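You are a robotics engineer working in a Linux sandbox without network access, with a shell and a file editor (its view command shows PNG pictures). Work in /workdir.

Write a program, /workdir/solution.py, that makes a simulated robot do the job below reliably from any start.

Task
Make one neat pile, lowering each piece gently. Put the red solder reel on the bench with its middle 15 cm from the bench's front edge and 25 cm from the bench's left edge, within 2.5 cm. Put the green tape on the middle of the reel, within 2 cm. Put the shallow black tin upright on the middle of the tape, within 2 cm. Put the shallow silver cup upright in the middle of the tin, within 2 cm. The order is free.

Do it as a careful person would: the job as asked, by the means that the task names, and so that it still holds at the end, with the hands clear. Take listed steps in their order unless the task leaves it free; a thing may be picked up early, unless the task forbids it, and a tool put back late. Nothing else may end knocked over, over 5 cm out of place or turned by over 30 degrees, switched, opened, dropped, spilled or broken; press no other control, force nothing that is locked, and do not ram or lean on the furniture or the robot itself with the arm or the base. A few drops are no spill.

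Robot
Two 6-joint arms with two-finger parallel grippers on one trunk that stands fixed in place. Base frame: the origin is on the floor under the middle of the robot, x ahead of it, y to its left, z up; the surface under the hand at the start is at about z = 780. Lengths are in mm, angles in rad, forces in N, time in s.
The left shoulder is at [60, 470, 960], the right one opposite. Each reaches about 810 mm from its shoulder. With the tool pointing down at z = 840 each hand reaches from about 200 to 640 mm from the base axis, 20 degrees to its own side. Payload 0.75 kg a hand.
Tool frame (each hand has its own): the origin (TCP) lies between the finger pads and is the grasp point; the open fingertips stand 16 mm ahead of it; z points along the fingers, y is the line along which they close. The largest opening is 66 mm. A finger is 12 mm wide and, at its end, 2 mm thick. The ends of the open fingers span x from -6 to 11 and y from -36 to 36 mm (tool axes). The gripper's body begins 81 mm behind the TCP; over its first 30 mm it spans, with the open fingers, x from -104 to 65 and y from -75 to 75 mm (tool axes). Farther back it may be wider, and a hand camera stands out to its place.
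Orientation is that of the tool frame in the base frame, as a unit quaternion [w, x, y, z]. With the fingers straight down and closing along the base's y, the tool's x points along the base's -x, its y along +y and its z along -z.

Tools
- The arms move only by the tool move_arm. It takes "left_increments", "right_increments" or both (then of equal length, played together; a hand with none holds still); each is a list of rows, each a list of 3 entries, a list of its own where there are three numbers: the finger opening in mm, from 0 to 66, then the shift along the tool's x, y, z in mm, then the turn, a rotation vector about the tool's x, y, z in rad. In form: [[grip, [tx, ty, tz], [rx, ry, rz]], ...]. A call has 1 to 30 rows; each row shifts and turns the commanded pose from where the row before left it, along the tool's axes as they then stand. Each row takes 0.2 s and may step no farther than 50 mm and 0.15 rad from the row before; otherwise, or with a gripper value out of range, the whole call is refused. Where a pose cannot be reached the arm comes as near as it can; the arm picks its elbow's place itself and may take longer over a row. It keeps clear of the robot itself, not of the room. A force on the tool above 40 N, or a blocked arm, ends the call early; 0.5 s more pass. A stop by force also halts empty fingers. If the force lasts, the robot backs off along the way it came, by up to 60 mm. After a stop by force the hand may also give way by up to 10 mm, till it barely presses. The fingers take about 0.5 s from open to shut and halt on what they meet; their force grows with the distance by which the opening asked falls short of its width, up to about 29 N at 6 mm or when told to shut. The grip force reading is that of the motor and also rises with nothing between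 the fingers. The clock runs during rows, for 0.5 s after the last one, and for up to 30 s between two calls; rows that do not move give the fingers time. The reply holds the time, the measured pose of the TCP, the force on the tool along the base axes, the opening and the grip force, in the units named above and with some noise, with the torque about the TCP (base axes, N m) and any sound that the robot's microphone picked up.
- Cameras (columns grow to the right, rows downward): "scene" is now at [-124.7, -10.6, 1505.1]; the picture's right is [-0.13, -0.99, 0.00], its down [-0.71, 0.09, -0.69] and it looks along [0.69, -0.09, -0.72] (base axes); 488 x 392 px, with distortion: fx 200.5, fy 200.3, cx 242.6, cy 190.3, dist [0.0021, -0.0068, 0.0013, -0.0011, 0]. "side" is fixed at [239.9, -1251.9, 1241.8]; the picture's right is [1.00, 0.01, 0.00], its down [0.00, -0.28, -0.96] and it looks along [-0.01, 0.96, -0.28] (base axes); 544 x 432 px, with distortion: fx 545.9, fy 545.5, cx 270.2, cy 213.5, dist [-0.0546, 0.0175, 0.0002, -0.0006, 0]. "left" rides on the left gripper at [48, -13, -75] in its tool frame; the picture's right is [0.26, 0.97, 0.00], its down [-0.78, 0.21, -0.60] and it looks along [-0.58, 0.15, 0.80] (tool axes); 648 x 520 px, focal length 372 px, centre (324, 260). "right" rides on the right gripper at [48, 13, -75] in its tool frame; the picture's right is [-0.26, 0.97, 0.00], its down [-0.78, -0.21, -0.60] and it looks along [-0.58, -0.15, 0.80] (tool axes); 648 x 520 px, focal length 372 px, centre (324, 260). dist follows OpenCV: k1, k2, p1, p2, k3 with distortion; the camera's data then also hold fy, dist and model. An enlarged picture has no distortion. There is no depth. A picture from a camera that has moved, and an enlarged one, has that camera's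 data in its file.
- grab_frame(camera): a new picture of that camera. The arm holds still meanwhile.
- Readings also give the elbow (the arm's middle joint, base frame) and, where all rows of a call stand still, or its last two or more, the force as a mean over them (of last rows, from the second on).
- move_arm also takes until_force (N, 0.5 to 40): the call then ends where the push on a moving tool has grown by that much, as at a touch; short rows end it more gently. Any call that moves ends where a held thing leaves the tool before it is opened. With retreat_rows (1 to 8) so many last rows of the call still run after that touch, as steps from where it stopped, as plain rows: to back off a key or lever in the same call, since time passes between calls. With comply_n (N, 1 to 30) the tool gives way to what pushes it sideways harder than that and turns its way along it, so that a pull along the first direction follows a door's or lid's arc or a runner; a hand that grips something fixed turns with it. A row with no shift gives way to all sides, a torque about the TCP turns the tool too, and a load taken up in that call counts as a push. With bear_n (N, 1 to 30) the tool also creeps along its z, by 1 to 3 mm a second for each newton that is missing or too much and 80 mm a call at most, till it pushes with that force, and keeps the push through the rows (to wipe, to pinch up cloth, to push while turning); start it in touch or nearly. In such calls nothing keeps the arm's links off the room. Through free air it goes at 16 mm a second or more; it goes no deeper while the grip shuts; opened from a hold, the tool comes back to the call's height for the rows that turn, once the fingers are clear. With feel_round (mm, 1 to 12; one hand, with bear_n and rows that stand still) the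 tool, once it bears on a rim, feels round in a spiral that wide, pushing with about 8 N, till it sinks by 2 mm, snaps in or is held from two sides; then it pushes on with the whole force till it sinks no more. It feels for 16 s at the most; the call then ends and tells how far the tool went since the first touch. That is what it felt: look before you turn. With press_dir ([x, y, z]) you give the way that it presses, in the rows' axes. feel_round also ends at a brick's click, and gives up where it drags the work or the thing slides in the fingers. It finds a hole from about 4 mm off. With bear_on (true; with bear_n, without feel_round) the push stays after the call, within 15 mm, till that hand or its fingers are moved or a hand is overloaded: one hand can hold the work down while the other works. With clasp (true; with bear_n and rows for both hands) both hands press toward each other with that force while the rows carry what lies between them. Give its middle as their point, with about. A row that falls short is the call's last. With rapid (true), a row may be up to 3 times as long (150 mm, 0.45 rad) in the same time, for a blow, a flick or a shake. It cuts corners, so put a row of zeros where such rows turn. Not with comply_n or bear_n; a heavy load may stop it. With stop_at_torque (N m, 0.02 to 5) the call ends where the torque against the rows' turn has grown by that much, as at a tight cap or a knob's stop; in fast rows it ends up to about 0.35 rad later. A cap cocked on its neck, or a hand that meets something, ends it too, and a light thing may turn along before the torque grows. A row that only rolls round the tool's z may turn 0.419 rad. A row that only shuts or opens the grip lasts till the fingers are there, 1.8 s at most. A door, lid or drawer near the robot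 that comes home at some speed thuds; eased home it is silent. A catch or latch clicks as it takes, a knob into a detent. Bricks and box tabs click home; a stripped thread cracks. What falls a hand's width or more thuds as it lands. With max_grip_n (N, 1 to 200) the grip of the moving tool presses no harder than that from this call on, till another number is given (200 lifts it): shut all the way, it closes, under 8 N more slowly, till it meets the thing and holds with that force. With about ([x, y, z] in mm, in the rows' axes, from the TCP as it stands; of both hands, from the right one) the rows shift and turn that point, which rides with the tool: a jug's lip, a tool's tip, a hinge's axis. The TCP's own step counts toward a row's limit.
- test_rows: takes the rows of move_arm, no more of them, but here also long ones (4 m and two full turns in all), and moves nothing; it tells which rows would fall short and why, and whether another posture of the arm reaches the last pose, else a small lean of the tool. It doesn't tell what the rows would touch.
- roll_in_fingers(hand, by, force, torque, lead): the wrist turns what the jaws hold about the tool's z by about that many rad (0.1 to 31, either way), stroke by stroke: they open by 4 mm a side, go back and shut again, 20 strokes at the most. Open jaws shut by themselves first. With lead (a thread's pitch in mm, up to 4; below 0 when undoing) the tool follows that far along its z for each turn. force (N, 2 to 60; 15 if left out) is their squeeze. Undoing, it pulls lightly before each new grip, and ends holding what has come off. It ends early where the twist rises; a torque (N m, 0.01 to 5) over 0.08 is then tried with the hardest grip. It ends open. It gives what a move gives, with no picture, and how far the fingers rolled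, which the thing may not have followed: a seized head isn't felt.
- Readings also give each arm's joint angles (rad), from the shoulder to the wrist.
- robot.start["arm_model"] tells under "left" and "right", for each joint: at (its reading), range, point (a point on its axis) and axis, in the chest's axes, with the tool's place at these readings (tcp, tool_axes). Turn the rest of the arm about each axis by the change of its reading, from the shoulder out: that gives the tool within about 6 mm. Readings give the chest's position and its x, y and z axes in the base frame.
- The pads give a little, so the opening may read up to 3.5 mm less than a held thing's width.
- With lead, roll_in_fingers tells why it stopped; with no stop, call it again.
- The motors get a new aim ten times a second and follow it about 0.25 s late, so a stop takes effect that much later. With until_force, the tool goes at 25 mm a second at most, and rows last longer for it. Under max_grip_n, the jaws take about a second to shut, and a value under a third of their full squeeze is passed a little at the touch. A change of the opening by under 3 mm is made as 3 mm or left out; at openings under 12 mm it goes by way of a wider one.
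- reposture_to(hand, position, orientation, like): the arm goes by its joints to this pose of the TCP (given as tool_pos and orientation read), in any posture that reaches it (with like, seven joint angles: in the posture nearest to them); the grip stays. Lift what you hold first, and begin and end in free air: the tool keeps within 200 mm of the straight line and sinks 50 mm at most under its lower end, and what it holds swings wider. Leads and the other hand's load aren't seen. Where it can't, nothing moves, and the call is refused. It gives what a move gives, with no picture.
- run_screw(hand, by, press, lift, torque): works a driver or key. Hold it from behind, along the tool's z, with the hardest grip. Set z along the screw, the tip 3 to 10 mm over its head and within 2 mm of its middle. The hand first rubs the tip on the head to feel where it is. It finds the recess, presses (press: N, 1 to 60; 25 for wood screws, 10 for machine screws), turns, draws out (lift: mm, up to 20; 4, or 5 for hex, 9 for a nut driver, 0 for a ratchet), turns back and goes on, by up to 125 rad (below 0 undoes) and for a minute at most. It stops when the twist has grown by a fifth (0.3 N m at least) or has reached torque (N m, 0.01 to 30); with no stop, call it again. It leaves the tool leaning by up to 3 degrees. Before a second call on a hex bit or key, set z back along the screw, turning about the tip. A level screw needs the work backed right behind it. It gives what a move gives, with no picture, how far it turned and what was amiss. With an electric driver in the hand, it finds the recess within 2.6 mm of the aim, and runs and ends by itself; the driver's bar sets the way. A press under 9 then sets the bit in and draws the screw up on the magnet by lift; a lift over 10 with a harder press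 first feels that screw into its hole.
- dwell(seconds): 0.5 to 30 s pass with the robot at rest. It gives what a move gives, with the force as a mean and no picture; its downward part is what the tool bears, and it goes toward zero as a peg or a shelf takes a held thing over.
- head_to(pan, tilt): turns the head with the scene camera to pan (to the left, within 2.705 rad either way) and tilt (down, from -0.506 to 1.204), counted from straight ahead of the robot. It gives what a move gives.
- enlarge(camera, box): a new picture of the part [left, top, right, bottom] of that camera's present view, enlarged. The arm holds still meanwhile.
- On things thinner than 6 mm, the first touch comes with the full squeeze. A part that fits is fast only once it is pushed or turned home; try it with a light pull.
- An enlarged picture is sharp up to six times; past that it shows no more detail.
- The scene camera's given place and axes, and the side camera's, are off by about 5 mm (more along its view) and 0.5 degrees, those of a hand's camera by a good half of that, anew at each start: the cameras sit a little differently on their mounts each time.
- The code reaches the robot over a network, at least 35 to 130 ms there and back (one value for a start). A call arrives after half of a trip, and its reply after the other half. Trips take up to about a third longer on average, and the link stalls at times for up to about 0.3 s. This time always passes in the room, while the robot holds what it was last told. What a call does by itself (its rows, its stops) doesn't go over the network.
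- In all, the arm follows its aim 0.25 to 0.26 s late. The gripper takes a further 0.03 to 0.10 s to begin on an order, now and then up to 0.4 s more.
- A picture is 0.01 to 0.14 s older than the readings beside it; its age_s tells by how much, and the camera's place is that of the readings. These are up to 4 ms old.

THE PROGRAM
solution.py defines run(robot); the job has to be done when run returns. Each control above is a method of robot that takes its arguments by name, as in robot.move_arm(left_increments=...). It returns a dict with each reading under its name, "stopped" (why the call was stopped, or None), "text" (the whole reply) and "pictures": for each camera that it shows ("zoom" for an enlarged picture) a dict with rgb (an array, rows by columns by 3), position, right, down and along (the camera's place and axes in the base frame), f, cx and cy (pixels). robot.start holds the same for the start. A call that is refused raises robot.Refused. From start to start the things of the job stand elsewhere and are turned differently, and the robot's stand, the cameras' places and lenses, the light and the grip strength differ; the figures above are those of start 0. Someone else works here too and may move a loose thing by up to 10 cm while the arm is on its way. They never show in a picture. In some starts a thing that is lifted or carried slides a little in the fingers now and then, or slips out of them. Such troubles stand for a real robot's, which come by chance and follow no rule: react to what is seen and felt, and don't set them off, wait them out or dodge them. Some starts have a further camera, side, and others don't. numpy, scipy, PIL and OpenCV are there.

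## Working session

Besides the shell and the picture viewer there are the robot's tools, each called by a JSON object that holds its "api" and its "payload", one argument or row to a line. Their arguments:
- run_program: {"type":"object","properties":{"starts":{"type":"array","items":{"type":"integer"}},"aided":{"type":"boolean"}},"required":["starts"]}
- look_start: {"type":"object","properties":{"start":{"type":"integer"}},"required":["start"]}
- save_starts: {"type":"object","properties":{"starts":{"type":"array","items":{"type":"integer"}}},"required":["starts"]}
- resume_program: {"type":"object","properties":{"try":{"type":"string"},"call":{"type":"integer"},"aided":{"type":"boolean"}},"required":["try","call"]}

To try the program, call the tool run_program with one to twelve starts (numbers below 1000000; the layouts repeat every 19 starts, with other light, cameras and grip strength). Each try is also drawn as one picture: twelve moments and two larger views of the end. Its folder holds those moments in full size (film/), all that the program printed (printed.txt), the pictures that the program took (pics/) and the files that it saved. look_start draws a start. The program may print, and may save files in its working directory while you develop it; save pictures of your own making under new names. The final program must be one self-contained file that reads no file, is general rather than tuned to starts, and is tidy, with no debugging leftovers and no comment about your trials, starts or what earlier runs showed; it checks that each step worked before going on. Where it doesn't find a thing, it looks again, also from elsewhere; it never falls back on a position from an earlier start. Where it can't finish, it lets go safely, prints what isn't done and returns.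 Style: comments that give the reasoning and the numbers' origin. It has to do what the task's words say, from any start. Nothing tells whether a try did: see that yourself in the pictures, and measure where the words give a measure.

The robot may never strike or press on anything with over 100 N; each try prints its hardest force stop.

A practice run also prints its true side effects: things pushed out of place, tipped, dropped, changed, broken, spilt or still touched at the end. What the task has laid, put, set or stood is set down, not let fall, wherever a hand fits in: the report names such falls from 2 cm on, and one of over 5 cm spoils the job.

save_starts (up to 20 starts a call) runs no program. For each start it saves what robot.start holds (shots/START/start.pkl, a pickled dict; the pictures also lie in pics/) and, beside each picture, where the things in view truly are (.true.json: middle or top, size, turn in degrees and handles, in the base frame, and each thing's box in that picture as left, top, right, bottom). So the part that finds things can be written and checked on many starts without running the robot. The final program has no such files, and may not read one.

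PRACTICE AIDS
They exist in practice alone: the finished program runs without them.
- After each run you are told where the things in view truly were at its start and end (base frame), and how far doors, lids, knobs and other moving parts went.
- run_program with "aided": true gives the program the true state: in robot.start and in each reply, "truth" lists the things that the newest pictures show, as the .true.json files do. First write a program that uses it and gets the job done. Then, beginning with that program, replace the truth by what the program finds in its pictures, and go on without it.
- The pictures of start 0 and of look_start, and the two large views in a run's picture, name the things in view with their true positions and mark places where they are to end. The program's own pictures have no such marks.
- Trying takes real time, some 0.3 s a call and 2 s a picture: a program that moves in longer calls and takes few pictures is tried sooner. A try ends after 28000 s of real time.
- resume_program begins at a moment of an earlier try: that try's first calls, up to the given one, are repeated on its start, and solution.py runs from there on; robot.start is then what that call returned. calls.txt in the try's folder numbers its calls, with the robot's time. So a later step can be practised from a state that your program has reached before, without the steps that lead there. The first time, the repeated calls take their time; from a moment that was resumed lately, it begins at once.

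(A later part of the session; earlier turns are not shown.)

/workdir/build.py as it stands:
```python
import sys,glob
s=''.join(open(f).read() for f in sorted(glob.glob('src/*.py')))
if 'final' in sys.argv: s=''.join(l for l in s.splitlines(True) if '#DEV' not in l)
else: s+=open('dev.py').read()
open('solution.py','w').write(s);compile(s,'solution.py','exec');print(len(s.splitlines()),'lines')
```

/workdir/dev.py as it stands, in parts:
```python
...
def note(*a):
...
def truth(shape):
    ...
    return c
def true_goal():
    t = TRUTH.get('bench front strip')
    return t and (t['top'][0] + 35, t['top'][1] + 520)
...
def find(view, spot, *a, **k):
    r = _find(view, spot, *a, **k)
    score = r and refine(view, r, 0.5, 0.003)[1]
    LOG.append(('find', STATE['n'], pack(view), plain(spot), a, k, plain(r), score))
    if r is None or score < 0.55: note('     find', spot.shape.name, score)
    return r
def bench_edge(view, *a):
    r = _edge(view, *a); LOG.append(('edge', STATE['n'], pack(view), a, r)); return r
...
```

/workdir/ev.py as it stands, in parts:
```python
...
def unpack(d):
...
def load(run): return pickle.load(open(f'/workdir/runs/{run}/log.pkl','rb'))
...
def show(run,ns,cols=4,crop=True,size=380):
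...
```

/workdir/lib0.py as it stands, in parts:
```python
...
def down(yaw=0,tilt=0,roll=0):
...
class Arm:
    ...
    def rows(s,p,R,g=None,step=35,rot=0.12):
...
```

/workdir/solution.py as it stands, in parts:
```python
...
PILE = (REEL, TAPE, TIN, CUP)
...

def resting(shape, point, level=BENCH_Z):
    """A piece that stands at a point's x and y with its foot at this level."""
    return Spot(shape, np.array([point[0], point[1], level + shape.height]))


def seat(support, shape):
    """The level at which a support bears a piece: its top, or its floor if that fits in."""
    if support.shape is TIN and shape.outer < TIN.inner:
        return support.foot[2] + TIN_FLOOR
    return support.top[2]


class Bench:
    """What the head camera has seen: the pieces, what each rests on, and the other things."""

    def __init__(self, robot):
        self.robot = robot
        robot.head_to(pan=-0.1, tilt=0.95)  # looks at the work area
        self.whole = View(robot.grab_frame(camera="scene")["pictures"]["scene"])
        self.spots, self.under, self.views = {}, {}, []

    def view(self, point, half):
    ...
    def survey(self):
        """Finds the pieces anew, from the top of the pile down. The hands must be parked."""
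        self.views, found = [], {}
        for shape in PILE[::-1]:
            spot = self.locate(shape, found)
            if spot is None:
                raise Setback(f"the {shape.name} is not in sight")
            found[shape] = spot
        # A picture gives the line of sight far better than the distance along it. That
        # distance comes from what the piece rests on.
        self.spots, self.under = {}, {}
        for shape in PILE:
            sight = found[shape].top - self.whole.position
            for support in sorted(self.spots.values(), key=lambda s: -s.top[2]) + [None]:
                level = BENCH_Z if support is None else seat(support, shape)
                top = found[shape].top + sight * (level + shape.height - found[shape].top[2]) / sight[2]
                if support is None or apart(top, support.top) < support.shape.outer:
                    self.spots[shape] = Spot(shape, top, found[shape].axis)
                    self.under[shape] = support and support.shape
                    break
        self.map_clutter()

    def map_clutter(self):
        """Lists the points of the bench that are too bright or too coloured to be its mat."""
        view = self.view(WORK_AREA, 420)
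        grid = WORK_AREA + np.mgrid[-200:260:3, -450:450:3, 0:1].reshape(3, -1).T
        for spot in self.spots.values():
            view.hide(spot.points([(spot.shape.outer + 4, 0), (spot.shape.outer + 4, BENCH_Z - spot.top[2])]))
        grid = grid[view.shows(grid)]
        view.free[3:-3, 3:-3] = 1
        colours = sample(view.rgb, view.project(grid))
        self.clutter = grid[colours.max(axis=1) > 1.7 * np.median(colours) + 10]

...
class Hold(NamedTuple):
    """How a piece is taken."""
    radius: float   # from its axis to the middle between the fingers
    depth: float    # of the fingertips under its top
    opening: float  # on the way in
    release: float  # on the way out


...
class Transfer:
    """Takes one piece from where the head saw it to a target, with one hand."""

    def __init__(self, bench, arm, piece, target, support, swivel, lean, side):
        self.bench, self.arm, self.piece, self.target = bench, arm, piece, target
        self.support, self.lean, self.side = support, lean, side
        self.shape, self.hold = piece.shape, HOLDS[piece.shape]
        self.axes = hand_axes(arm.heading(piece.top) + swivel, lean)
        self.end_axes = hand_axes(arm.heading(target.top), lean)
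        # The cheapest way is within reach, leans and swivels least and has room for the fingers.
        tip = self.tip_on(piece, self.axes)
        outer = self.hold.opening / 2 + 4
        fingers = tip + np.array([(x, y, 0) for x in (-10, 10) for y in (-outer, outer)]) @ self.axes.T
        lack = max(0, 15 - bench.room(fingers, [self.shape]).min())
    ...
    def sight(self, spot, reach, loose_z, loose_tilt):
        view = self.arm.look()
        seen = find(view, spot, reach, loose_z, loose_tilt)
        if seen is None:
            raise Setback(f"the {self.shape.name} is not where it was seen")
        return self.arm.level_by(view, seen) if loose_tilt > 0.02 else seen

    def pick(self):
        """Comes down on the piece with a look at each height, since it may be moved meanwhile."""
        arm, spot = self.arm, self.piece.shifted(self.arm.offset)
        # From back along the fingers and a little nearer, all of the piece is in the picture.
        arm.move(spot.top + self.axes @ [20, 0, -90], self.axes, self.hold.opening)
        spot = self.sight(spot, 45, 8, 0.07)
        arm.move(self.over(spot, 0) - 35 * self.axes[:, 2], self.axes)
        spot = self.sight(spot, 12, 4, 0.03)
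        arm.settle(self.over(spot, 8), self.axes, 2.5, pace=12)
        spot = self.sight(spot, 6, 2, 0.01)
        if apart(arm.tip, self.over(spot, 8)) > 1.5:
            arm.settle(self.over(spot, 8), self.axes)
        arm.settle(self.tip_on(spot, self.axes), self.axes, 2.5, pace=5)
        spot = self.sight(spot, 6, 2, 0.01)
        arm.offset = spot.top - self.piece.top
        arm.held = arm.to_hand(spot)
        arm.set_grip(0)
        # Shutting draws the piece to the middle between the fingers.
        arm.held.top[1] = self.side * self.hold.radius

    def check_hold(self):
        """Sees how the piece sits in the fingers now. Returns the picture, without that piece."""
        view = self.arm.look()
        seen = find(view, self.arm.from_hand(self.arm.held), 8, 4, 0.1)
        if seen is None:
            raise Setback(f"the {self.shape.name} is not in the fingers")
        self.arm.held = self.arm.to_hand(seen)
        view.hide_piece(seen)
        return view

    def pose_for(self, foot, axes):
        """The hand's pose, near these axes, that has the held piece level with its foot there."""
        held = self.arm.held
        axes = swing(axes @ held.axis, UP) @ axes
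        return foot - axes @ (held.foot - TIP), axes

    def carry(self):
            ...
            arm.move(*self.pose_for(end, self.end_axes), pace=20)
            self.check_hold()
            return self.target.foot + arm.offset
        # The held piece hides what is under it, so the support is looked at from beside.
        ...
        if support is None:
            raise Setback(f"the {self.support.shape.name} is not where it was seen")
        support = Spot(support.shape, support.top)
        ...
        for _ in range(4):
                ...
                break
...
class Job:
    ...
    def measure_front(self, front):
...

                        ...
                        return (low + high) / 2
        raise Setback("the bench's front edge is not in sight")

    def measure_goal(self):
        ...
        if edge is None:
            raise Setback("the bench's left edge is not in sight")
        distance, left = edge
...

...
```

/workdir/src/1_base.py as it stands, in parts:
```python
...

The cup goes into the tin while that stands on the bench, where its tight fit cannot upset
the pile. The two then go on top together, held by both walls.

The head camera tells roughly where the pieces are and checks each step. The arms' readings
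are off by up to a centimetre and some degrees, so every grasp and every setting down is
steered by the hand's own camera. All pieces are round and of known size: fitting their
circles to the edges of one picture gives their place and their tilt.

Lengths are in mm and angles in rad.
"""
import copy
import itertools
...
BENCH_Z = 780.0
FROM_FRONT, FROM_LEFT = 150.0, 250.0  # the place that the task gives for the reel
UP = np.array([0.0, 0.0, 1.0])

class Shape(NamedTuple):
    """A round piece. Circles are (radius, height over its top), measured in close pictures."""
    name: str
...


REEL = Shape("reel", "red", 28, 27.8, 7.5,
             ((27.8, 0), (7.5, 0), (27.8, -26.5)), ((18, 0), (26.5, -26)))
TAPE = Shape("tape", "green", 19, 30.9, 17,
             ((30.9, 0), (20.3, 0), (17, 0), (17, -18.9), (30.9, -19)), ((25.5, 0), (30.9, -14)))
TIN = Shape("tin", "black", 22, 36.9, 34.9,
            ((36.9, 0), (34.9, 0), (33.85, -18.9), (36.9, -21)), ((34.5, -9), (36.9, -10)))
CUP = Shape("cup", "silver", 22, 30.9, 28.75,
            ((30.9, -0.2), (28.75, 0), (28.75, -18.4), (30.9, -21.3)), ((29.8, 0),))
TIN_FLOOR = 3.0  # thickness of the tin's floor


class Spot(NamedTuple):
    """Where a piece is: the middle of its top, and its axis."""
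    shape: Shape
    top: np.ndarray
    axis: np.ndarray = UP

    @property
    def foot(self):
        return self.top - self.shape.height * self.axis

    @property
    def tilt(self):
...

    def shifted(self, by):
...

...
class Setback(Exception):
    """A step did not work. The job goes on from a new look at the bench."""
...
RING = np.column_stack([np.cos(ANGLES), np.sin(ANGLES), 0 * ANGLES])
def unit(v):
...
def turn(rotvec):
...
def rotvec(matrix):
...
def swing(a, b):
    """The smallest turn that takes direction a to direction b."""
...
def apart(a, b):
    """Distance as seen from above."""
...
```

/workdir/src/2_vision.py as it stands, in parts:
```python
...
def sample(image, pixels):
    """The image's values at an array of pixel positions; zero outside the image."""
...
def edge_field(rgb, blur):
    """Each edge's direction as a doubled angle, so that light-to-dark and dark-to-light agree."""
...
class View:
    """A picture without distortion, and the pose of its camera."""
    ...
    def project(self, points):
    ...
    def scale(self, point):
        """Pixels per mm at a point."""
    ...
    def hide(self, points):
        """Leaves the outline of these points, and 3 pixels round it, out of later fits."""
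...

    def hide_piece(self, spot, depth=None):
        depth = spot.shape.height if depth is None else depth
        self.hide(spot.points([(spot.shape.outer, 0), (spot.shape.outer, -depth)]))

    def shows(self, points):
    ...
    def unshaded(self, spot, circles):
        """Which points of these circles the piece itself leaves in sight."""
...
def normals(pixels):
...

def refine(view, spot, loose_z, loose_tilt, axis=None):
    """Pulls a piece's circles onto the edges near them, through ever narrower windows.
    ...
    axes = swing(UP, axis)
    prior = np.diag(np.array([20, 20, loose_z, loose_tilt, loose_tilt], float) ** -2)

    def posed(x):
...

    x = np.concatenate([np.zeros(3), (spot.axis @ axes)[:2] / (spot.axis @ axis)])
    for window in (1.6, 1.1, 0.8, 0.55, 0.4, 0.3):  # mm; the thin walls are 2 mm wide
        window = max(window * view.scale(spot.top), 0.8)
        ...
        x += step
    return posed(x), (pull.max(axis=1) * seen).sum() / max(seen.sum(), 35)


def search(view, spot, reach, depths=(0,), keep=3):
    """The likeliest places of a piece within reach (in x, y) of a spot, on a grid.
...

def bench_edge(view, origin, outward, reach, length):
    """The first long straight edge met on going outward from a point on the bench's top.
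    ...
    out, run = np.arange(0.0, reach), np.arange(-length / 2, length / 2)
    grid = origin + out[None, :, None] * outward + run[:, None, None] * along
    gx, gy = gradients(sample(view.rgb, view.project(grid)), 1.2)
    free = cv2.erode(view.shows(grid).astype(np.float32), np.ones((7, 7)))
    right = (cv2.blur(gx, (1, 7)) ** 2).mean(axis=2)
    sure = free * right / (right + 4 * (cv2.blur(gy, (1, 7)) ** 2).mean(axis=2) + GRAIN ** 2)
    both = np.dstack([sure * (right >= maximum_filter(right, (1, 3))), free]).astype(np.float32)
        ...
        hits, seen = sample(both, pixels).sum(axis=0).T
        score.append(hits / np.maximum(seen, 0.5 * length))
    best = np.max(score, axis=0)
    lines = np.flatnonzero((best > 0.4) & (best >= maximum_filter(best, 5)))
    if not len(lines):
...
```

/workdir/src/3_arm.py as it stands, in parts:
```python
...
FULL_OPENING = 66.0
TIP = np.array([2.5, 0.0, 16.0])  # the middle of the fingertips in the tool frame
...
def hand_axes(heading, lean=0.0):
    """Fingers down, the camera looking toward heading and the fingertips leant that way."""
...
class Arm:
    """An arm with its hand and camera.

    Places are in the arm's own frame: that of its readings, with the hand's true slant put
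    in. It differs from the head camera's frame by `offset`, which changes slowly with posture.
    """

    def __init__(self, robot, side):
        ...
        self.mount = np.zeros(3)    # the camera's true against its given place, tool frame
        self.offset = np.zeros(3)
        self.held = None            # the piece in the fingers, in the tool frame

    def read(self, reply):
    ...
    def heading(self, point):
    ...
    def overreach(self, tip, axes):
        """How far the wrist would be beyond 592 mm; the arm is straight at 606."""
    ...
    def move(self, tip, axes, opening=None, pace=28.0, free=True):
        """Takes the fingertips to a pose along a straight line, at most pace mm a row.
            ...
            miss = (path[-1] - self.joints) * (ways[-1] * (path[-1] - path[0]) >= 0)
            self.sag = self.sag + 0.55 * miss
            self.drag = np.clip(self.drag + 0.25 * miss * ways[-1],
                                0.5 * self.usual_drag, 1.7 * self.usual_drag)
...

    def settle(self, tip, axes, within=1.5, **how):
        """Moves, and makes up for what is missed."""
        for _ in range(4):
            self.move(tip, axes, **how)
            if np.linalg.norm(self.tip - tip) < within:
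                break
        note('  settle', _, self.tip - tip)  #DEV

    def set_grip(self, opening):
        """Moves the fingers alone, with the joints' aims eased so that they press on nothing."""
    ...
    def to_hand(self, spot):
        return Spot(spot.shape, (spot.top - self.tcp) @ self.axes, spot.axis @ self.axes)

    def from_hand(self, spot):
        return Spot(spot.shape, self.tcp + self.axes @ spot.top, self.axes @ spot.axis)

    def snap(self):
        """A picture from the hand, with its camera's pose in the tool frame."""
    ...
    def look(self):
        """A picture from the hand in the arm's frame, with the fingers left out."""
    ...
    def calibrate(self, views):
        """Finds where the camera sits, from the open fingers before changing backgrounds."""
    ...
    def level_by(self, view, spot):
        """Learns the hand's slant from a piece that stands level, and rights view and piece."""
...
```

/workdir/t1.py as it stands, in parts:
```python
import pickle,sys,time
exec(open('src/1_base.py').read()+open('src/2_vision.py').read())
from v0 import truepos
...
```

```bash
cd /workdir && python3 - <<'E'
s=open('src/1_base.py').read()
s=s.replace('''The cup goes into the tin while that stands on the bench, where its tight fit cannot upset
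the pile. The two then go on top together, held by both walls.

The head camera tells roughly where the pieces are and checks each step. The arms' readings
are off by up to a centimetre and some degrees, so every grasp and every setting down is
steered by the hand's own camera. All pieces are round and of known size: fitting their
circles to the edges of one picture gives their place and their tilt.
''','''Before every move the head camera finds all four pieces, and the next move follows from what
it sees. So each step is checked, and a piece that slipped or was moved is simply taken again.

The arms' readings are off by up to a centimetre and some degrees, so every grasp and every
setting down is steered by the hand's own camera. All pieces are round and of known size:
fitting their circles to the edges of one picture gives their place and their tilt.
''')
s=s.replace('''TIN_FLOOR = 3.0  # thickness of the tin's floor
''','''PILE = (REEL, TAPE, TIN, CUP)  # from the bottom up
TIN_FLOOR = 3.5  # thickness of the tin's floor
''')
s=s.replace('''    """Where a piece is: the middle of its top, and its axis."""
    shape: Shape
    top: np.ndarray
    axis: np.ndarray = UP
''','''    """Where a piece is: the middle of its top, its axis, and how well a picture bears it out."""
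    shape: Shape
    top: np.ndarray
    axis: np.ndarray = UP
    fit: float = 0.0
''')
s=s.replace('''    @property
    def tilt(self):
        return np.arccos(min(self.axis[2], 1.0))
''','''    @property
    def leans(self):
        """Level pieces read up to 4 degrees of tilt; one that leans on another has 15 or more."""
        return self.axis[2] < np.cos(np.radians(9))
''')
s+='''

def resting(shape, point, level=BENCH_Z):
    """A piece that stands at a point's x and y with its foot at this level."""
    return Spot(shape, np.array([point[0], point[1], level + shape.height]))


def seat(support, shape):
    """The level at which a support bears a piece: its top, or its floor if the piece fits in."""
    if support.shape is TIN and shape.outer < TIN.inner:
        return support.foot[2] + TIN_FLOOR
    return support.top[2]
'''
open('src/1_base.py','w').write(s)

s=open('src/2_vision.py').read()
a=s.index("def refine(");b=s.index("    prior = np.diag")
s=s[:a]+'''def refine(view, spot, loose_z, loose_tilt):
    """Pulls a piece's circles onto the edges near them, through ever narrower windows.

    loose_z and loose_tilt tell how far its height and its axis are in doubt. The fit that
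    comes back is the share of its visible circles that lies on edges.
    """
    circles, axes = spot.shape.edges, swing(UP, spot.axis)
'''+s[b:]
s=s.replace("    x = np.concatenate([np.zeros(3), (spot.axis @ axes)[:2] / (spot.axis @ axis)])\n","    x = np.zeros(5)\n")
s=s.replace("    return posed(x), (pull.max(axis=1) * seen).sum() / max(seen.sum(), 35)","    return posed(x)._replace(fit=(pull.max(axis=1) * seen).sum() / max(seen.sum(), 35))")
a=s.index("def search(");b=s.index("def bench_edge(")
s=s[:a]+'''def search(view, poses, reach, keep=3):
    """The likeliest places of a piece on a grid within reach (in x, y) of any of these poses."""
    reach = np.broadcast_to(reach, 2)
    pitch = max(1.0, np.sqrt(reach.prod()) / 100)
    field = edge_field(view.rgb, max(0.7, 0.5 * pitch * view.scale(poses[0].top)))
    field = np.dstack([field * view.free[..., None], view.free])
    xs, ys = (np.arange(-r, r + 0.1, pitch) for r in reach)
    shifts = np.stack(np.meshgrid(xs, ys, [0.0], indexing="ij"), axis=-1)[:, :, 0]
    found = []
    for pose in poses:
        points = pose.points(pose.shape.edges)
        chosen = view.unshaded(pose, pose.shape.edges) & (np.arange(len(RING)) % 3 == 0)
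        sums = np.zeros(shifts.shape[:2] + (2,))
        for point, (nx, ny) in zip(points[chosen], normals(view.project(points))[chosen]):
            values = sample(field, view.project(point + shifts))
            sums += values @ np.array([[nx * nx - ny * ny, 0], [2 * nx * ny, 0], [0, 1]])
        score = sums[..., 0] / (sums[..., 1] + 15)  # the 15 holds back scraps of a circle
        peaks = np.argwhere(score >= maximum_filter(score, 5))
        peaks = sorted(map(tuple, peaks), key=lambda i: -score[i])[:4 * keep]
        found += [pose.shifted(shifts[i])._replace(fit=score[i]) for i in peaks]
    found.sort(key=lambda place: -place.fit)
    if reach.max() > 12:  # any nearer, no other thing can be taken for the piece
        found = (place for place in found if has_colour(view, place))
    return list(itertools.islice(found, keep))


def has_colour(view, spot):
    """Whether enough of what shows of a piece at this spot has that piece's colour."""
    points = spot.points(spot.shape.skin)
    points = points[view.unshaded(spot, spot.shape.skin) & view.shows(points)]
    if len(points) < 10:
        return False
    r, g, b = sample(view.rgb, view.project(points)).T + 5
    # Glare pales red and green to a lead of 20 %; a colour cast gives the mat up to 10 %.
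    red, green = r > 1.17 * np.maximum(g, b), g > 1.12 * np.maximum(r, b)
    grey, mat = (r + g + b) / 3, np.median(view.rgb[view.free > 0][::16]) + 5
    # The tin mirrors its neighbours' colours, so only its darkness counts.
    fits = {"red": red, "green": green, "black": grey < 1.15 * mat,
            "silver": ~red & ~green & (grey > 0.85 * mat)}
    return fits[spot.shape.colour].mean() > 0.4


GOOD_FIT = 0.44  # pieces score 0.5 to 0.95, chance patterns up to 0.35


def find(view, spot, reach, loose_z, loose_tilt):
    """The piece as the picture shows it near a spot, or None."""
    sight = spot.top - view.position
    # Heights and tilts are tried in steps that move the rim by what refine can take up.
    steps = round(0.5 * loose_z * view.scale(spot.top) * spot.shape.outer / np.linalg.norm(sight))
    depths = np.arange(-steps, steps + 1) * 1.5 * loose_z / max(steps, 1)
    slopes = [(a, b) for a, b in itertools.product(np.arange(-5, 6) / 5, repeat=2)
              if np.hypot(a, b) <= 2 * loose_tilt]
    axes = swing(UP, spot.axis)
    poses = [Spot(spot.shape, spot.top + depth * unit(sight), axes @ unit(np.array([a, b, 1])))
             for depth in depths for a, b in slopes]
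    places = [refine(view, place, loose_z, loose_tilt)
              for place in search(view, poses, reach, 3 if len(slopes) == 1 else 8)]
    return max((place for place in places
                if place.fit > GOOD_FIT and abs(place.top[2] - spot.top[2]) < 2.5 * loose_z + 1),
               key=lambda place: place.fit, default=None)


'''+s[b:]
s=s.replace("def bench_edge(view, origin, outward, reach, length):","def bench_edge(view, origin, outward, reach, length=320):")
s=s.replace("cv2.blur(gx, (1, 7))","cv2.blur(gx, (1, 15))").replace("cv2.blur(gy, (1, 7))","cv2.blur(gy, (1, 15))").replace("np.maximum(seen, 0.5 * length)","np.maximum(seen, 0.4 * length)")
s=s.replace("    lines = np.flatnonzero((best > 0.4) & (best >= maximum_filter(best, 5)))","    # The bench's edges score 0.5 or more, what lies on it up to 0.3.\n    lines = np.flatnonzero((best > 0.41) & (best >= maximum_filter(best, 5)))")
s=s.replace('''    def hide_piece(self, spot, depth=None):
        depth = spot.shape.height if depth is None else depth
        self.hide(spot.points([(spot.shape.outer, 0), (spot.shape.outer, -depth)]))
''','''    def without(self, spots, margin=0.0):
        """This view with these pieces left out of later fits."""
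        view = copy.copy(self)
        view.free = self.free.copy()
        for spot in spots:
            radius = spot.shape.outer + margin
            view.hide(spot.points([(radius, 0), (radius, -spot.shape.height)]))
        return view
''')
open('src/2_vision.py','w').write(s)

s=open('src/3_arm.py').read()
s=s.replace('''    Places are in the arm's own frame: that of its readings, with the hand's true slant put
    in. It differs from the head camera's frame by `offset`, which changes slowly with posture.
''','''    Places are in the arm's own frame: that of its readings, with the hand's true slant put
    in. It is up to 2 cm off the head camera's frame, by a shift that changes slowly with posture.
''')
s=s.replace('''        self.offset = np.zeros(3)
        self.held = None            # the piece in the fingers, in the tool frame
''','')
s=s.replace("            self.sag = self.sag + 0.55 * miss\n","            miss = np.clip(miss, -0.02, 0.02)  # more than this is no friction\n            self.sag = self.sag + 0.55 * miss\n")
s=s.replace('''    def settle(self, tip, axes, within=1.5, **how):
        """Moves, and makes up for what is missed."""
        for _ in range(4):
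            self.move(tip, axes, **how)
            if np.linalg.norm(self.tip - tip) < within:
                break
        note('  settle', _, self.tip - tip)  #DEV
''','''    def settle(self, tip, axes, within, pace):
        """Moves, and makes up for what is missed, unless the hand is held back."""
        sag = self.sag
        for attempt in range(4):
            self.move(tip, axes, pace=pace)
            miss = np.linalg.norm(self.tip - tip)
            if miss < within:
                break
            if attempt and miss > within + 5:
                self.sag = sag
                raise Setback(f"the {self.side} hand is held back")
        note('  settle', attempt, self.tip - tip)  #DEV

    def can_pass(self, tips, axes):
        """Whether the robot's own body leaves room for the hand at these places in turn."""
        rows, (tcp, now) = [], self.aim
        for tip in tips:
            step = tip - axes @ TIP - tcp
            rows.append([self.grip, (step @ now).tolist(), rotvec(now.T @ axes).tolist()])
            tcp, now = tcp + step, axes
        return "short" not in self.robot.test_rows(**{self.side + "_increments": rows})["text"]
''')
s=s.replace('''        return Spot(spot.shape, (spot.top - self.tcp) @ self.axes, spot.axis @ self.axes)''','''        return spot._replace(top=(spot.top - self.tcp) @ self.axes, axis=spot.axis @ self.axes)''')
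s=s.replace('''        return Spot(spot.shape, self.tcp + self.axes @ spot.top, self.axes @ spot.axis)''','''        return spot._replace(top=self.tcp + self.axes @ spot.top, axis=self.axes @ spot.axis)''')
open('src/3_arm.py','w').write(s)
E
cat > src/4_head.py <<'E'


# ---------------------------------------------------------------- the bench, seen from the head

WORK_AREA = np.array([380.0, -60.0, BENCH_Z])  # the middle of what the two hands reach
# Wide views as a middle and a half width: the work area, its right, its left and its back.
WIDE_VIEWS = [(WORK_AREA + [x, y, 0], half)
              for x, y, half in ((0, 0, 420), (0, -260, 300), (0, 220, 300), (170, 0, 420))]
CLUTTER_HEIGHT = 35.0  # the sponge, the highest of the other things within reach


class Bench:
    """What the head camera has seen: the pieces, what each rests on, and the other things."""

    def __init__(self, robot):
        self.robot = robot
        robot.head_to(pan=-0.1, tilt=0.95)  # looks at the work area
        self.whole = View(robot.grab_frame(camera="scene")["pictures"]["scene"])
        self.spots, self.under, self.views, self.clutter = {}, {}, [], np.zeros((0, 3))

    def view(self, point, half):
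        """An enlarged picture reaching half mm to each side of a point, one for each survey."""
        middle, limits = self.whole.project(point), np.array(self.whole.rgb.shape[1::-1])
        for earlier, size, view in self.views:
            if size == half and np.abs(earlier - middle).max() < 10:
                return view
        span = np.minimum(half * self.whole.scale(point) * np.array([1, 0.8]), limits / 2)
        inside = np.clip(middle, span, limits - span)
        box = [int(edge) for edge in (*(inside - span), *(inside + span))]
        view = View(self.robot.enlarge(camera="scene", box=box)["pictures"]["zoom"])
        self.views.append((middle, half, view))
        return view

    def look_closely(self, guess, found, reach, loose_z, loose_tilt):
        """Fits a piece in a close view, leaving out the pieces found so far."""
        # Of a cup in the tin only the top hides anything.
        others = [spot._replace(shape=CUP._replace(height=0))
                  if (spot.shape, guess.shape) == (CUP, TIN) else spot for spot in found]
        return find(self.view(guess.top, 150).without(others), guess, reach, loose_z, loose_tilt)

    def sightings(self, shape, found):
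        """Tries ever less likely places for a piece; gives the piece or None for each."""
        last = self.spots.get(shape)
        if last:
            yield self.look_closely(last, found, 20, 5, 0.02)
        for middle, half in WIDE_VIEWS:
            poses = [resting(shape, middle, BENCH_Z + height) for height in (0, 40)]
            for guess in search(self.view(middle, half), poses, (200, half)):
                yield self.look_closely(guess, found, 12, 10, 0.02)
            if last and any(np.linalg.norm(other.foot - last.top) < 22 for other in found):
                yield last  # a wider piece stands on it and hides it
            if last:
                yield self.look_closely(resting(shape, last.top, BENCH_Z + 20), found, 70, 12, 0.45)
                last = None

    def locate(self, shape, found):
        spot = next(filter(None, self.sightings(shape, found)), None)
        # A level piece in the open scores 0.6 or more. With less it may well be leaning.
        if spot and spot.fit < 0.62 and all(apart(spot.top, other.top) > 40 for other in found):
            leaning = self.look_closely(spot, found, 15, 10, 0.4)
            if leaning and leaning.fit > spot.fit + 0.05:
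                return leaning
        return spot

    def survey(self):
        """Finds the pieces anew, from the top of the pile down. The hands must be parked."""
        self.views, found = [], []
        for shape in PILE[::-1]:
            found += filter(None, [self.locate(shape, found)])
        self.spots, self.under = {}, {}
        # Heights are seen to about a centimetre; in doubt the pieces are in the pile's order.
        for spot in sorted(found, key=lambda spot: spot.foot[2] + 8 * PILE.index(spot.shape)):
            self.enter(spot)
            note('survey', spot.shape.name, self.spots[spot.shape].top, 'dz', round(spot.top[2] - self.spots[spot.shape].top[2]), 'tilt', tilt(spot), 'fit', spot.fit, 'on', self.under[spot.shape] and self.under[spot.shape].name, 'true', truth(spot.shape))  #DEV
        self.map_clutter()

    def enter(self, spot):
        """Notes a piece and what it rests on.

        A picture gives the line of sight far better than the distance along it, so a level
        piece is moved along that line till it stands on its support.
        """
        shape, sight = spot.shape, spot.top - self.whole.position
        for support in sorted(self.spots.values(), key=lambda other: -other.top[2]) + [None]:
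            rise = (seat(support, shape) if support else BENCH_Z) - spot.foot[2]
            top = spot.top + sight * rise / sight[2]
            if support is None or (abs(rise) < 20 and apart(top, support.top) < support.shape.outer):
                self.spots[shape] = spot if spot.leans else Spot(shape, top, UP, spot.fit)
                self.under[shape] = support and support.shape
                return

    def map_clutter(self):
        """Lists the points of the bench that are too bright or too coloured to be its mat."""
        view = self.view(*WIDE_VIEWS[0]).without(self.spots.values(), margin=4)
        grid = WORK_AREA + np.mgrid[-200:260:3, -450:450:3, 0:1].reshape(3, -1).T
        grid = grid[view.shows(grid)]
        colours = sample(view.rgb, view.project(grid))
        self.clutter = grid[colours.max(axis=1) > 1.7 * np.median(colours) + 10]

    def room(self, points, shape):
        """How far each point is, seen from above, from what reaches up to it, but one piece."""
        room = cKDTree(self.clutter[:, :2]).query(points[:, :2])[0]
        room[points[:, 2] > BENCH_Z + CLUTTER_HEIGHT] = np.inf
        for spot in self.spots.values():
            if spot.shape is not shape:
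                gap = apart(points, spot.top) - spot.shape.outer
                room = np.where(points[:, 2] < spot.top[2] + 3, np.minimum(room, gap), room)
        return room

    def clear_level(self, start, end, shape):
        """The lowest level at which a piece and the fingers on it pass along a straight way."""
        way = np.linspace(start, end, 60) * [1, 1, 0]
        for level in np.arange(BENCH_Z, BENCH_Z + 120, 2):
            if self.room(way + level * UP, shape).min() > shape.outer + 25:
                break
        return level
E
cat > src/5_job.py <<'E'


# ---------------------------------------------------------------- moving one piece

class Hold(NamedTuple):
    """How a piece is taken."""
    radius: float   # from its axis to the middle between the fingers
    depth: float    # of the fingertips under its top
    opening: float  # on the way in
    release: float  # on the way out


# Only the reel is narrow enough to be taken across; the others are taken by their wall.
# The cup is held high and let go narrowly, since the tin leaves no room for a finger round it.
HOLDS = {REEL: Hold(0, 17, 66, 66), TAPE: Hold(24, 14, 34, 28),
         TIN: Hold(35.9, 15, 26, 20), CUP: Hold(29.8, 10, 26, 9)}
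CARRY_GAP = 15.0  # under a carried piece: the arm strays up to a centimetre from its line


class Transfer:
    """Takes one piece from where the head saw it to a target, with one hand.

    swivel turns the hand off its arm's heading for the grasp, lean tips it outward for reach,
    and side tells which way along the tool's y a piece held by its wall lies.
    """

    def __init__(self, bench, arm, piece, target, support, swivel, lean, side):
        self.bench, self.arm, self.piece = bench, arm, piece
        self.target, self.support, self.swivel, self.side = target, support, swivel, side
        self.shape, self.hold = piece.shape, HOLDS[piece.shape]
        self.start_axes = hand_axes(arm.heading(piece.top) + swivel, lean)
        self.end_axes = hand_axes(arm.heading(target.top), lean)
        self.offset = np.zeros(3)  # from the head camera's frame to the arm's
        self.held = None           # the piece in the fingers, in the tool frame
        self.unloaded_sag = arm.sag

        tip, axes = self.grasp(piece)
        out = self.hold.opening / 2 + 4
        fingers = tip + np.array(list(itertools.product((-10, 10), (-out, out), [0]))) @ axes.T
        cramped = max(0, 15 - bench.room(fingers, self.shape).min())
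        beyond = max(arm.overreach(tip, axes), arm.overreach(target.top, self.end_axes))
        self.reaches = beyond < -9  # the frames differ by about that much
        # A hand's camera looks across to one side, and sees more of a piece held on that side.
        blind = self.hold.radius > 0 and side != np.sign(arm.shoulder[1])
        # A leaning piece is best taken by its high side.
        self.cost = (20 * lean + 3 * abs(swivel) + cramped + max(beyond + 17, 0) + 5 * blind
                     + 0.5 * (piece.top[2] - tip[2]))

    def grasp(self, spot, height=None):
        """The hand's pose on a piece at this spot, or with its tips at a height over that."""
        axes = swing(UP, spot.axis) @ self.start_axes
        height = -self.hold.depth if height is None else height
        return spot.top - self.side * self.hold.radius * axes[:, 1] + height * spot.axis, axes

    def is_clear(self):
        """Whether the robot's deck leaves room for the grasp, with the frames' error to spare."""
        tip, axes = self.grasp(self.piece)
        return self.arm.can_pass([tip - 100 * axes[:, 2], tip - [18, 0, 10]], axes)

    def sight(self, spot, reach, loose_z, loose_tilt):
        """The piece as the hand sees it before the grasp."""
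        view = self.arm.look()
        seen = find(view, spot, reach, loose_z, loose_tilt)
        if seen is None:
            raise Setback(f"the {self.shape.name} is not where it was seen")
        note('  sight', seen.top - spot.top, 'tilt', tilt(seen), 'fit', seen.fit)  #DEV
        if self.piece.leans:
            return seen
        return self.arm.level_by(view, seen) if loose_tilt > 0.02 else seen._replace(axis=UP)

    def pick(self):
        """Comes down on the piece with a look at each height, since it may be moved meanwhile."""
        arm, spot = self.arm, self.piece
        # From back along the fingers and a little nearer, all of the piece is in the picture.
        _, axes = self.grasp(spot)
        arm.move(spot.top + axes @ [20, 0, -90], axes, self.hold.opening)
        spot = self.sight(spot, 45, 8, 0.07)
        tip, axes = self.grasp(spot, 0)
        arm.move(tip - 35 * axes[:, 2], axes)
        spot = self.sight(spot, 12, 4, 0.03)
        arm.settle(*self.grasp(spot, 8), 2.5, pace=12)
        spot = self.sight(spot, 6, 2, 0.01)
        if apart(arm.tip, self.grasp(spot, 8)[0]) > 1.8:
            arm.settle(*self.grasp(spot, 8), 1.8, pace=12)
        arm.settle(*self.grasp(spot), 2.5, pace=5)
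        spot = self.sight(spot, 6, 2, 0.01)
        self.offset, self.unloaded_sag = spot.top - self.piece.top, arm.sag
        note('  at grasp', arm.to_hand(spot).top, 'offset', self.offset)  #DEV
        arm.set_grip(0)
        self.held = arm.to_hand(spot)
        self.held.top[1] = self.side * self.hold.radius  # shutting draws the piece there
        note('  shut', arm.opening, self.held.top)  #DEV
        if not self.holds:
            raise Setback(f"the fingers did not get the {self.shape.name}")
        arm.settle(arm.tip + 16 * UP, arm.axes, 5, pace=8)
        self.check_hold()
        if self.depth < 0.55 * self.hold.depth:
            raise Setback(f"the {self.shape.name} has slid too far in the fingers")

    @property
    def holds(self):
        """Empty fingers read 0, a thin wall 2 to 4, and a thicker thing nearly its width."""
        width = self.shape.outer - self.shape.inner if self.hold.radius else 2 * self.shape.outer
        return self.held is not None and max(width - 8, 0.7) < self.arm.opening < width + 8

    @property
    def depth(self):
        return (self.held.top - TIP) @ self.held.axis

    @property
    def foot(self):
        return self.arm.from_hand(self.held).foot

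    def check_hold(self):
        """Sees how the piece sits in the fingers now. Returns the picture, without that piece."""
        view, spot = self.arm.look(), self.arm.from_hand(self.held)
        seen = self.holds and (find(view, spot, 8, 4, 0.09) or find(view, spot, 12, 6, 0.25))
        if not seen:
            raise Setback(f"the {self.shape.name} has slipped")
        self.held = self.arm.to_hand(seen)
        note('  held', self.held.top, self.held.axis * 57.3, self.arm.opening, 'fit', seen.fit, 'true', truth(self.shape))  #DEV
        return view.without([seen])

    def pose_for(self, foot, axes=None):
        """The hand's pose, near these axes, that has the held piece level with its foot there."""
        axes = self.end_axes if axes is None else axes
        axes = swing(axes @ self.held.axis, UP) @ axes
        return foot - axes @ (self.held.foot - TIP), axes

    def carry(self, end):
        """Takes the piece to over a point of the head's frame, no higher than need be.

        It stays low for as long as the way is free, so that a slip would do no harm.
        """
        way = np.linspace(self.foot - self.offset, end, 20)
        levels = np.array([self.bench.clear_level(*leg, self.shape) for leg in zip(way, way[1:])])
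        rise = np.argmax(levels == levels.max())
        level = self.foot[2] - self.offset[2] - CARRY_GAP
        for first, last in ((0, rise), (rise, len(levels))):
            if first == last:
                continue
            needed = levels[first:last].max()
            start, stop = (np.append(way[i, :2], max(level, needed) + CARRY_GAP) + self.offset
                           for i in (first, last))
            if needed > level + 5:
                self.arm.move(*self.pose_for(start, self.arm.axes), pace=15)
            self.arm.move(*self.pose_for(stop), pace=20)
            level = max(level, needed)

    def line_up(self):
        """Brings the piece just over its target. Returns where its foot is to come down."""
        if self.support is None:
            self.carry(self.target.foot)
            self.check_hold()
            return self.target.foot + self.offset
        # The held piece hides what is under it, so the support is first looked at from beside.
        beside = self.side * (self.shape.outer + self.support.shape.outer + 3)
        self.carry(self.support.top + self.end_axes @ [-10, beside, 0])
        support = find(self.check_hold(), self.support.shifted(self.offset), 30, 6, 0.02)
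        if support is None:
            raise Setback(f"the {self.support.shape.name} is not where it was seen")
        note('  support', support.top - self.support.top - self.offset, tilt(support), 'fit', support.fit, 'true', truth(support.shape))  #DEV
        support = support._replace(axis=UP)
        self.arm.settle(*self.pose_for(support.top + 10 * UP), 2.5, pace=12)
        view = self.check_hold()
        # The cup has only 2 mm of play in the tin. From close above, the tin's near rim shows.
        for _ in range(5 if self.shape is CUP else 0):
            support = (find(view, support, 7, 1, 0.005) or support)._replace(axis=UP)
            note('  miss', support.top - self.foot, support.fit, 'true', truth(TIN) - truth(CUP))  #DEV
            if apart(self.foot, support.top) < 1.2 and self.foot[2] < support.top[2] + 8:
                break
            self.arm.settle(*self.pose_for(support.top + 5 * UP), 1.0, pace=5)
            view = self.check_hold()
        return resting(self.shape, support.top, seat(support, self.shape)).foot

    def lower(self, foot, start, end):
        """Lowers the piece in small steps from one height over a point to another.

        The force reading is mostly friction, so a touch is told by the hand staying behind:
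        5 mm of that press with about 5 N. Returns the height of a touch, or None.
        """
        for aim in np.arange(start, end - 7, -2.5):
            self.arm.move(*self.pose_for(foot + aim * UP), pace=3, free=False)
            height = self.foot[2] - foot[2]
            self.shape is CUP and self.arm.look()  #DEV
            note('  lower', aim, self.foot - foot, 'true', truth(self.shape))  #DEV
            if height < end + 1:
                return None
            if height > aim + 5:
                return height
        return None

    def set_down(self, foot):
        """Lowers the piece till its support bears it, and lets go."""
        if self.support and self.support.shape is TIN:
            # A fingertip more than 2 mm down between cup and tin wedges there and lifts both.
            # So the cup sinks that far, and then slides the last few mm inside the tin.
            end = max(self.depth - (TIN_FLOOR + CUP.height - TIN.height) - 2, -3)
            touch = self.lower(foot, max(end + 5, 11), end)
            landed = touch is None or touch < 10
        else:
            doubt = 4 if self.support else 10  # the bench's level is carried over from the grasp
            self.arm.settle(*self.pose_for(foot + doubt * UP), 4, pace=6)
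            touch = self.lower(foot, doubt - 2.5, -doubt - 6)
            landed = touch is not None and touch < doubt + 6
        if not landed:
            raise Setback(f"the {self.shape.name} did not come down on its place")
        self.let_go()
        self.bench.spots[self.shape] = self.target

    def let_go(self):
        """Opens, and rises only a little till it is seen that the piece stays behind."""
        arm, opening = self.arm, self.hold.release
        arm.sag, tip, axes = self.unloaded_sag, arm.tip, arm.axes
        for _ in range(3):
            arm.set_grip(opening)
            arm.move(tip + 14 * UP, axes, pace=5, free=False)
            if arm.tip[2] < tip[2] + 8:
                arm.move(tip + 20 * UP, axes, pace=5)
            view, spot = arm.look(), arm.from_hand(self.held)
            along, left = (find(view, spot.shifted(-drop * UP), 6, 1, 0.03)
                           for drop in (0, arm.tip[2] - tip[2] + 2))
            note('  let go', arm.opening, arm.tip - tip, along and along.fit, left and left.fit, 'true', truth(self.shape))  #DEV
            if not along or (left and left.fit > along.fit):
                break
            arm.move(tip, axes, pace=3, free=False)
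            opening = min(opening + 10, FULL_OPENING)
        self.held = None
        arm.move(tip + 40 * UP, axes, pace=10)

    def run(self):
        self.pick()
        self.set_down(self.line_up())

    def give_up(self):
        """After a setback: puts back what is still held, and backs away."""
        arm = self.arm
        arm.set_grip(arm.grip)  # takes any push off, and gives emptied fingers time to shut
        if self.held is not None:
            self.bench.spots[self.shape] = arm.from_hand(self.held).shifted(-self.offset)
        if self.holds:
            self.end_axes = self.start_axes
            arm.move(arm.tip + 10 * UP, arm.axes, pace=8)
            if apart(self.foot - self.offset, self.piece.top) > 15:
                self.carry(self.piece.foot)
            self.lower(self.piece.foot + self.offset, 20, -25)
            self.let_go()
            self.bench.spots[self.shape] = self.piece
        else:
            self.held, arm.sag = None, self.unloaded_sag
            arm.move(arm.tip + 35 * self.piece.axis, arm.axes, pace=8)


# ---------------------------------------------------------------- the job

# Where the hands wait, beside the head camera's view of the work area.
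PARKS = {"left": (np.array([330.0, 330.0, 1005.0]), hand_axes(-0.5)),
         "right": (np.array([330.0, -480.0, 1005.0]), hand_axes(0.0))}
ROUNDS = 16  # of looking and moving a piece; five do if nothing goes wrong


class Job:
    def __init__(self, robot):
        self.arms = [Arm(robot, "left"), Arm(robot, "right")]
        self.bench = Bench(robot)
        self.goal = None
        self.calibrated = []
        self.failed = []     # transfers that met a setback
        self.finished = []   # transfers that ran to their end

    def park(self):
        """Takes both hands out of the way. The first time, their cameras are calibrated."""
        for arm in self.arms:
            tip, axes = PARKS[arm.side]
            if arm not in self.calibrated:
                views = [arm.snap()]
                for swivel in (0.4, 0.0):
                    arm.move(tip, turn(swivel * UP) @ axes, FULL_OPENING, pace=40)
                    views.append(arm.snap())
                arm.calibrate(views)
                self.calibrated.append(arm)
                note(arm.side, 'mount', arm.mount)  #DEV
            elif np.linalg.norm(arm.tip - tip) > 40:
                if arm.tip[2] < BENCH_Z + 100:  # the pile is 73 mm high
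                    arm.move(arm.tip + (BENCH_Z + 115 - arm.tip[2]) * UP, arm.axes)
                arm.move(tip, axes, FULL_OPENING, pace=40)

    def nearer_arm(self, point):
        return min(self.arms, key=lambda arm: apart(arm.shoulder, point))

    def measure_left(self):
        """The left edge's distance from the work area and its direction, where two views agree."""
        edges = []
        for middle, half in (WIDE_VIEWS[0], WIDE_VIEWS[2], (WORK_AREA + [0, 120, 0], 350)):
            edge = bench_edge(self.bench.view(middle, half), WORK_AREA + [20, 0, 0],
                              np.array([0.0, 1.0, 0.0]), 450)
            note('left', edge)  #DEV
            for earlier in edges if edge else ():
                if abs(edge[0] - earlier[0]) < 8:
                    # The last 3 mm of the rounded edge are too dark to show.
                    return (edge[0] + earlier[0]) / 2 + 3, unit(edge[1] + earlier[1])
            edges += filter(None, [edge])
        raise Setback("the bench's left edge is not in sight")

    def measure_front(self, front):
        """How far the front edge lies from the work area along the direction front.

        The robot's own deck can hide that edge from the head. So a hand looks along it and
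        measures from a piece, whose place the head knows. A line that is not on the bench's
        level shifts as the camera does, so two looks from different places have to agree.
        """
        nearest = sorted((spot for spot in self.bench.spots.values() if not spot.leans),
                         key=lambda spot: -spot.top @ front)[:2]
        marks = []
        for (height, spot), outward in zip(itertools.product((170, 140, 200), nearest),
                                           itertools.cycle((-15, 30, 5))):
            arm = self.nearer_arm(spot.top)
            ahead = np.array([0.0, -np.sign(arm.shoulder[1]), 0.0])
            tip = spot.top + front * ((nearest[0].top - spot.top) @ front + outward)
            arm.move(tip - 35 * ahead + height * UP, hand_axes(ahead[1] * np.pi / 2), pace=40)
            view = arm.look()
            seen = find(view, spot, 50, 8, 0.07)
            edge = seen and bench_edge(view, arm.level_by(view, seen).foot + 80 * ahead, front, 330)
            self.park()
            note('front', spot.shape.name, arm.side, edge and (round(edge[0]), round(edge[0] + spot.top @ front)))  #DEV
            if edge:
                distance = edge[0] * (1 / (edge[1] @ front)) - 80 * (edge[1] @ ahead) * 0
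                marks.append((spot, outward, distance + (spot.top - WORK_AREA) @ front))
            if len(marks) > 1:
                self.bench.survey()  # a piece that was moved meanwhile is no landmark
                marks = [mark for mark in marks if mark[0].shape in self.bench.spots
                         and apart(mark[0].top, self.bench.spots[mark[0].shape].top) < 3]
                for (_, place, one), (_, other_place, other) in itertools.combinations(marks, 2):
                    if place != other_place and abs(one - other) < 10:
                        return (one + other) / 2
        raise Setback("the bench's front edge is not in sight")

    def measure_goal(self):
        to_left, left = self.measure_left()
        front = np.cross(UP, left)
        to_front = self.measure_front(front)
        self.goal = WORK_AREA + (to_left - FROM_LEFT) * left + (to_front - FROM_FRONT) * front
        note('goal', self.goal, left * 57.3, 'true', true_goal())  #DEV

    def seek_by_hand(self, shape):
        """Looks down on the work area from the hands, for a piece that the head cannot see."""
        for y in (60, 220, -100, -260, -420):
            point = np.array([300.0, y, BENCH_Z])
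            arm = self.nearer_arm(point)
            arm.move(point + [-20, 0, 215], hand_axes(0.0), pace=40)
            view = arm.look().without(self.bench.spots.values(), margin=-10)
            guesses = search(view, [resting(shape, point + [40, 0, 0])], (170, 150), keep=2)
            spot = next(filter(None, (find(view, guess, 13, 10, 0.2) for guess in guesses)), None)
            self.park()
            if spot:
                self.bench.enter(spot)
                return
        raise Setback(f"the {shape.name} is nowhere in sight")

    def target(self, shape):
        """Where a piece is to stand, and the piece that is to bear it."""
        if shape is REEL:
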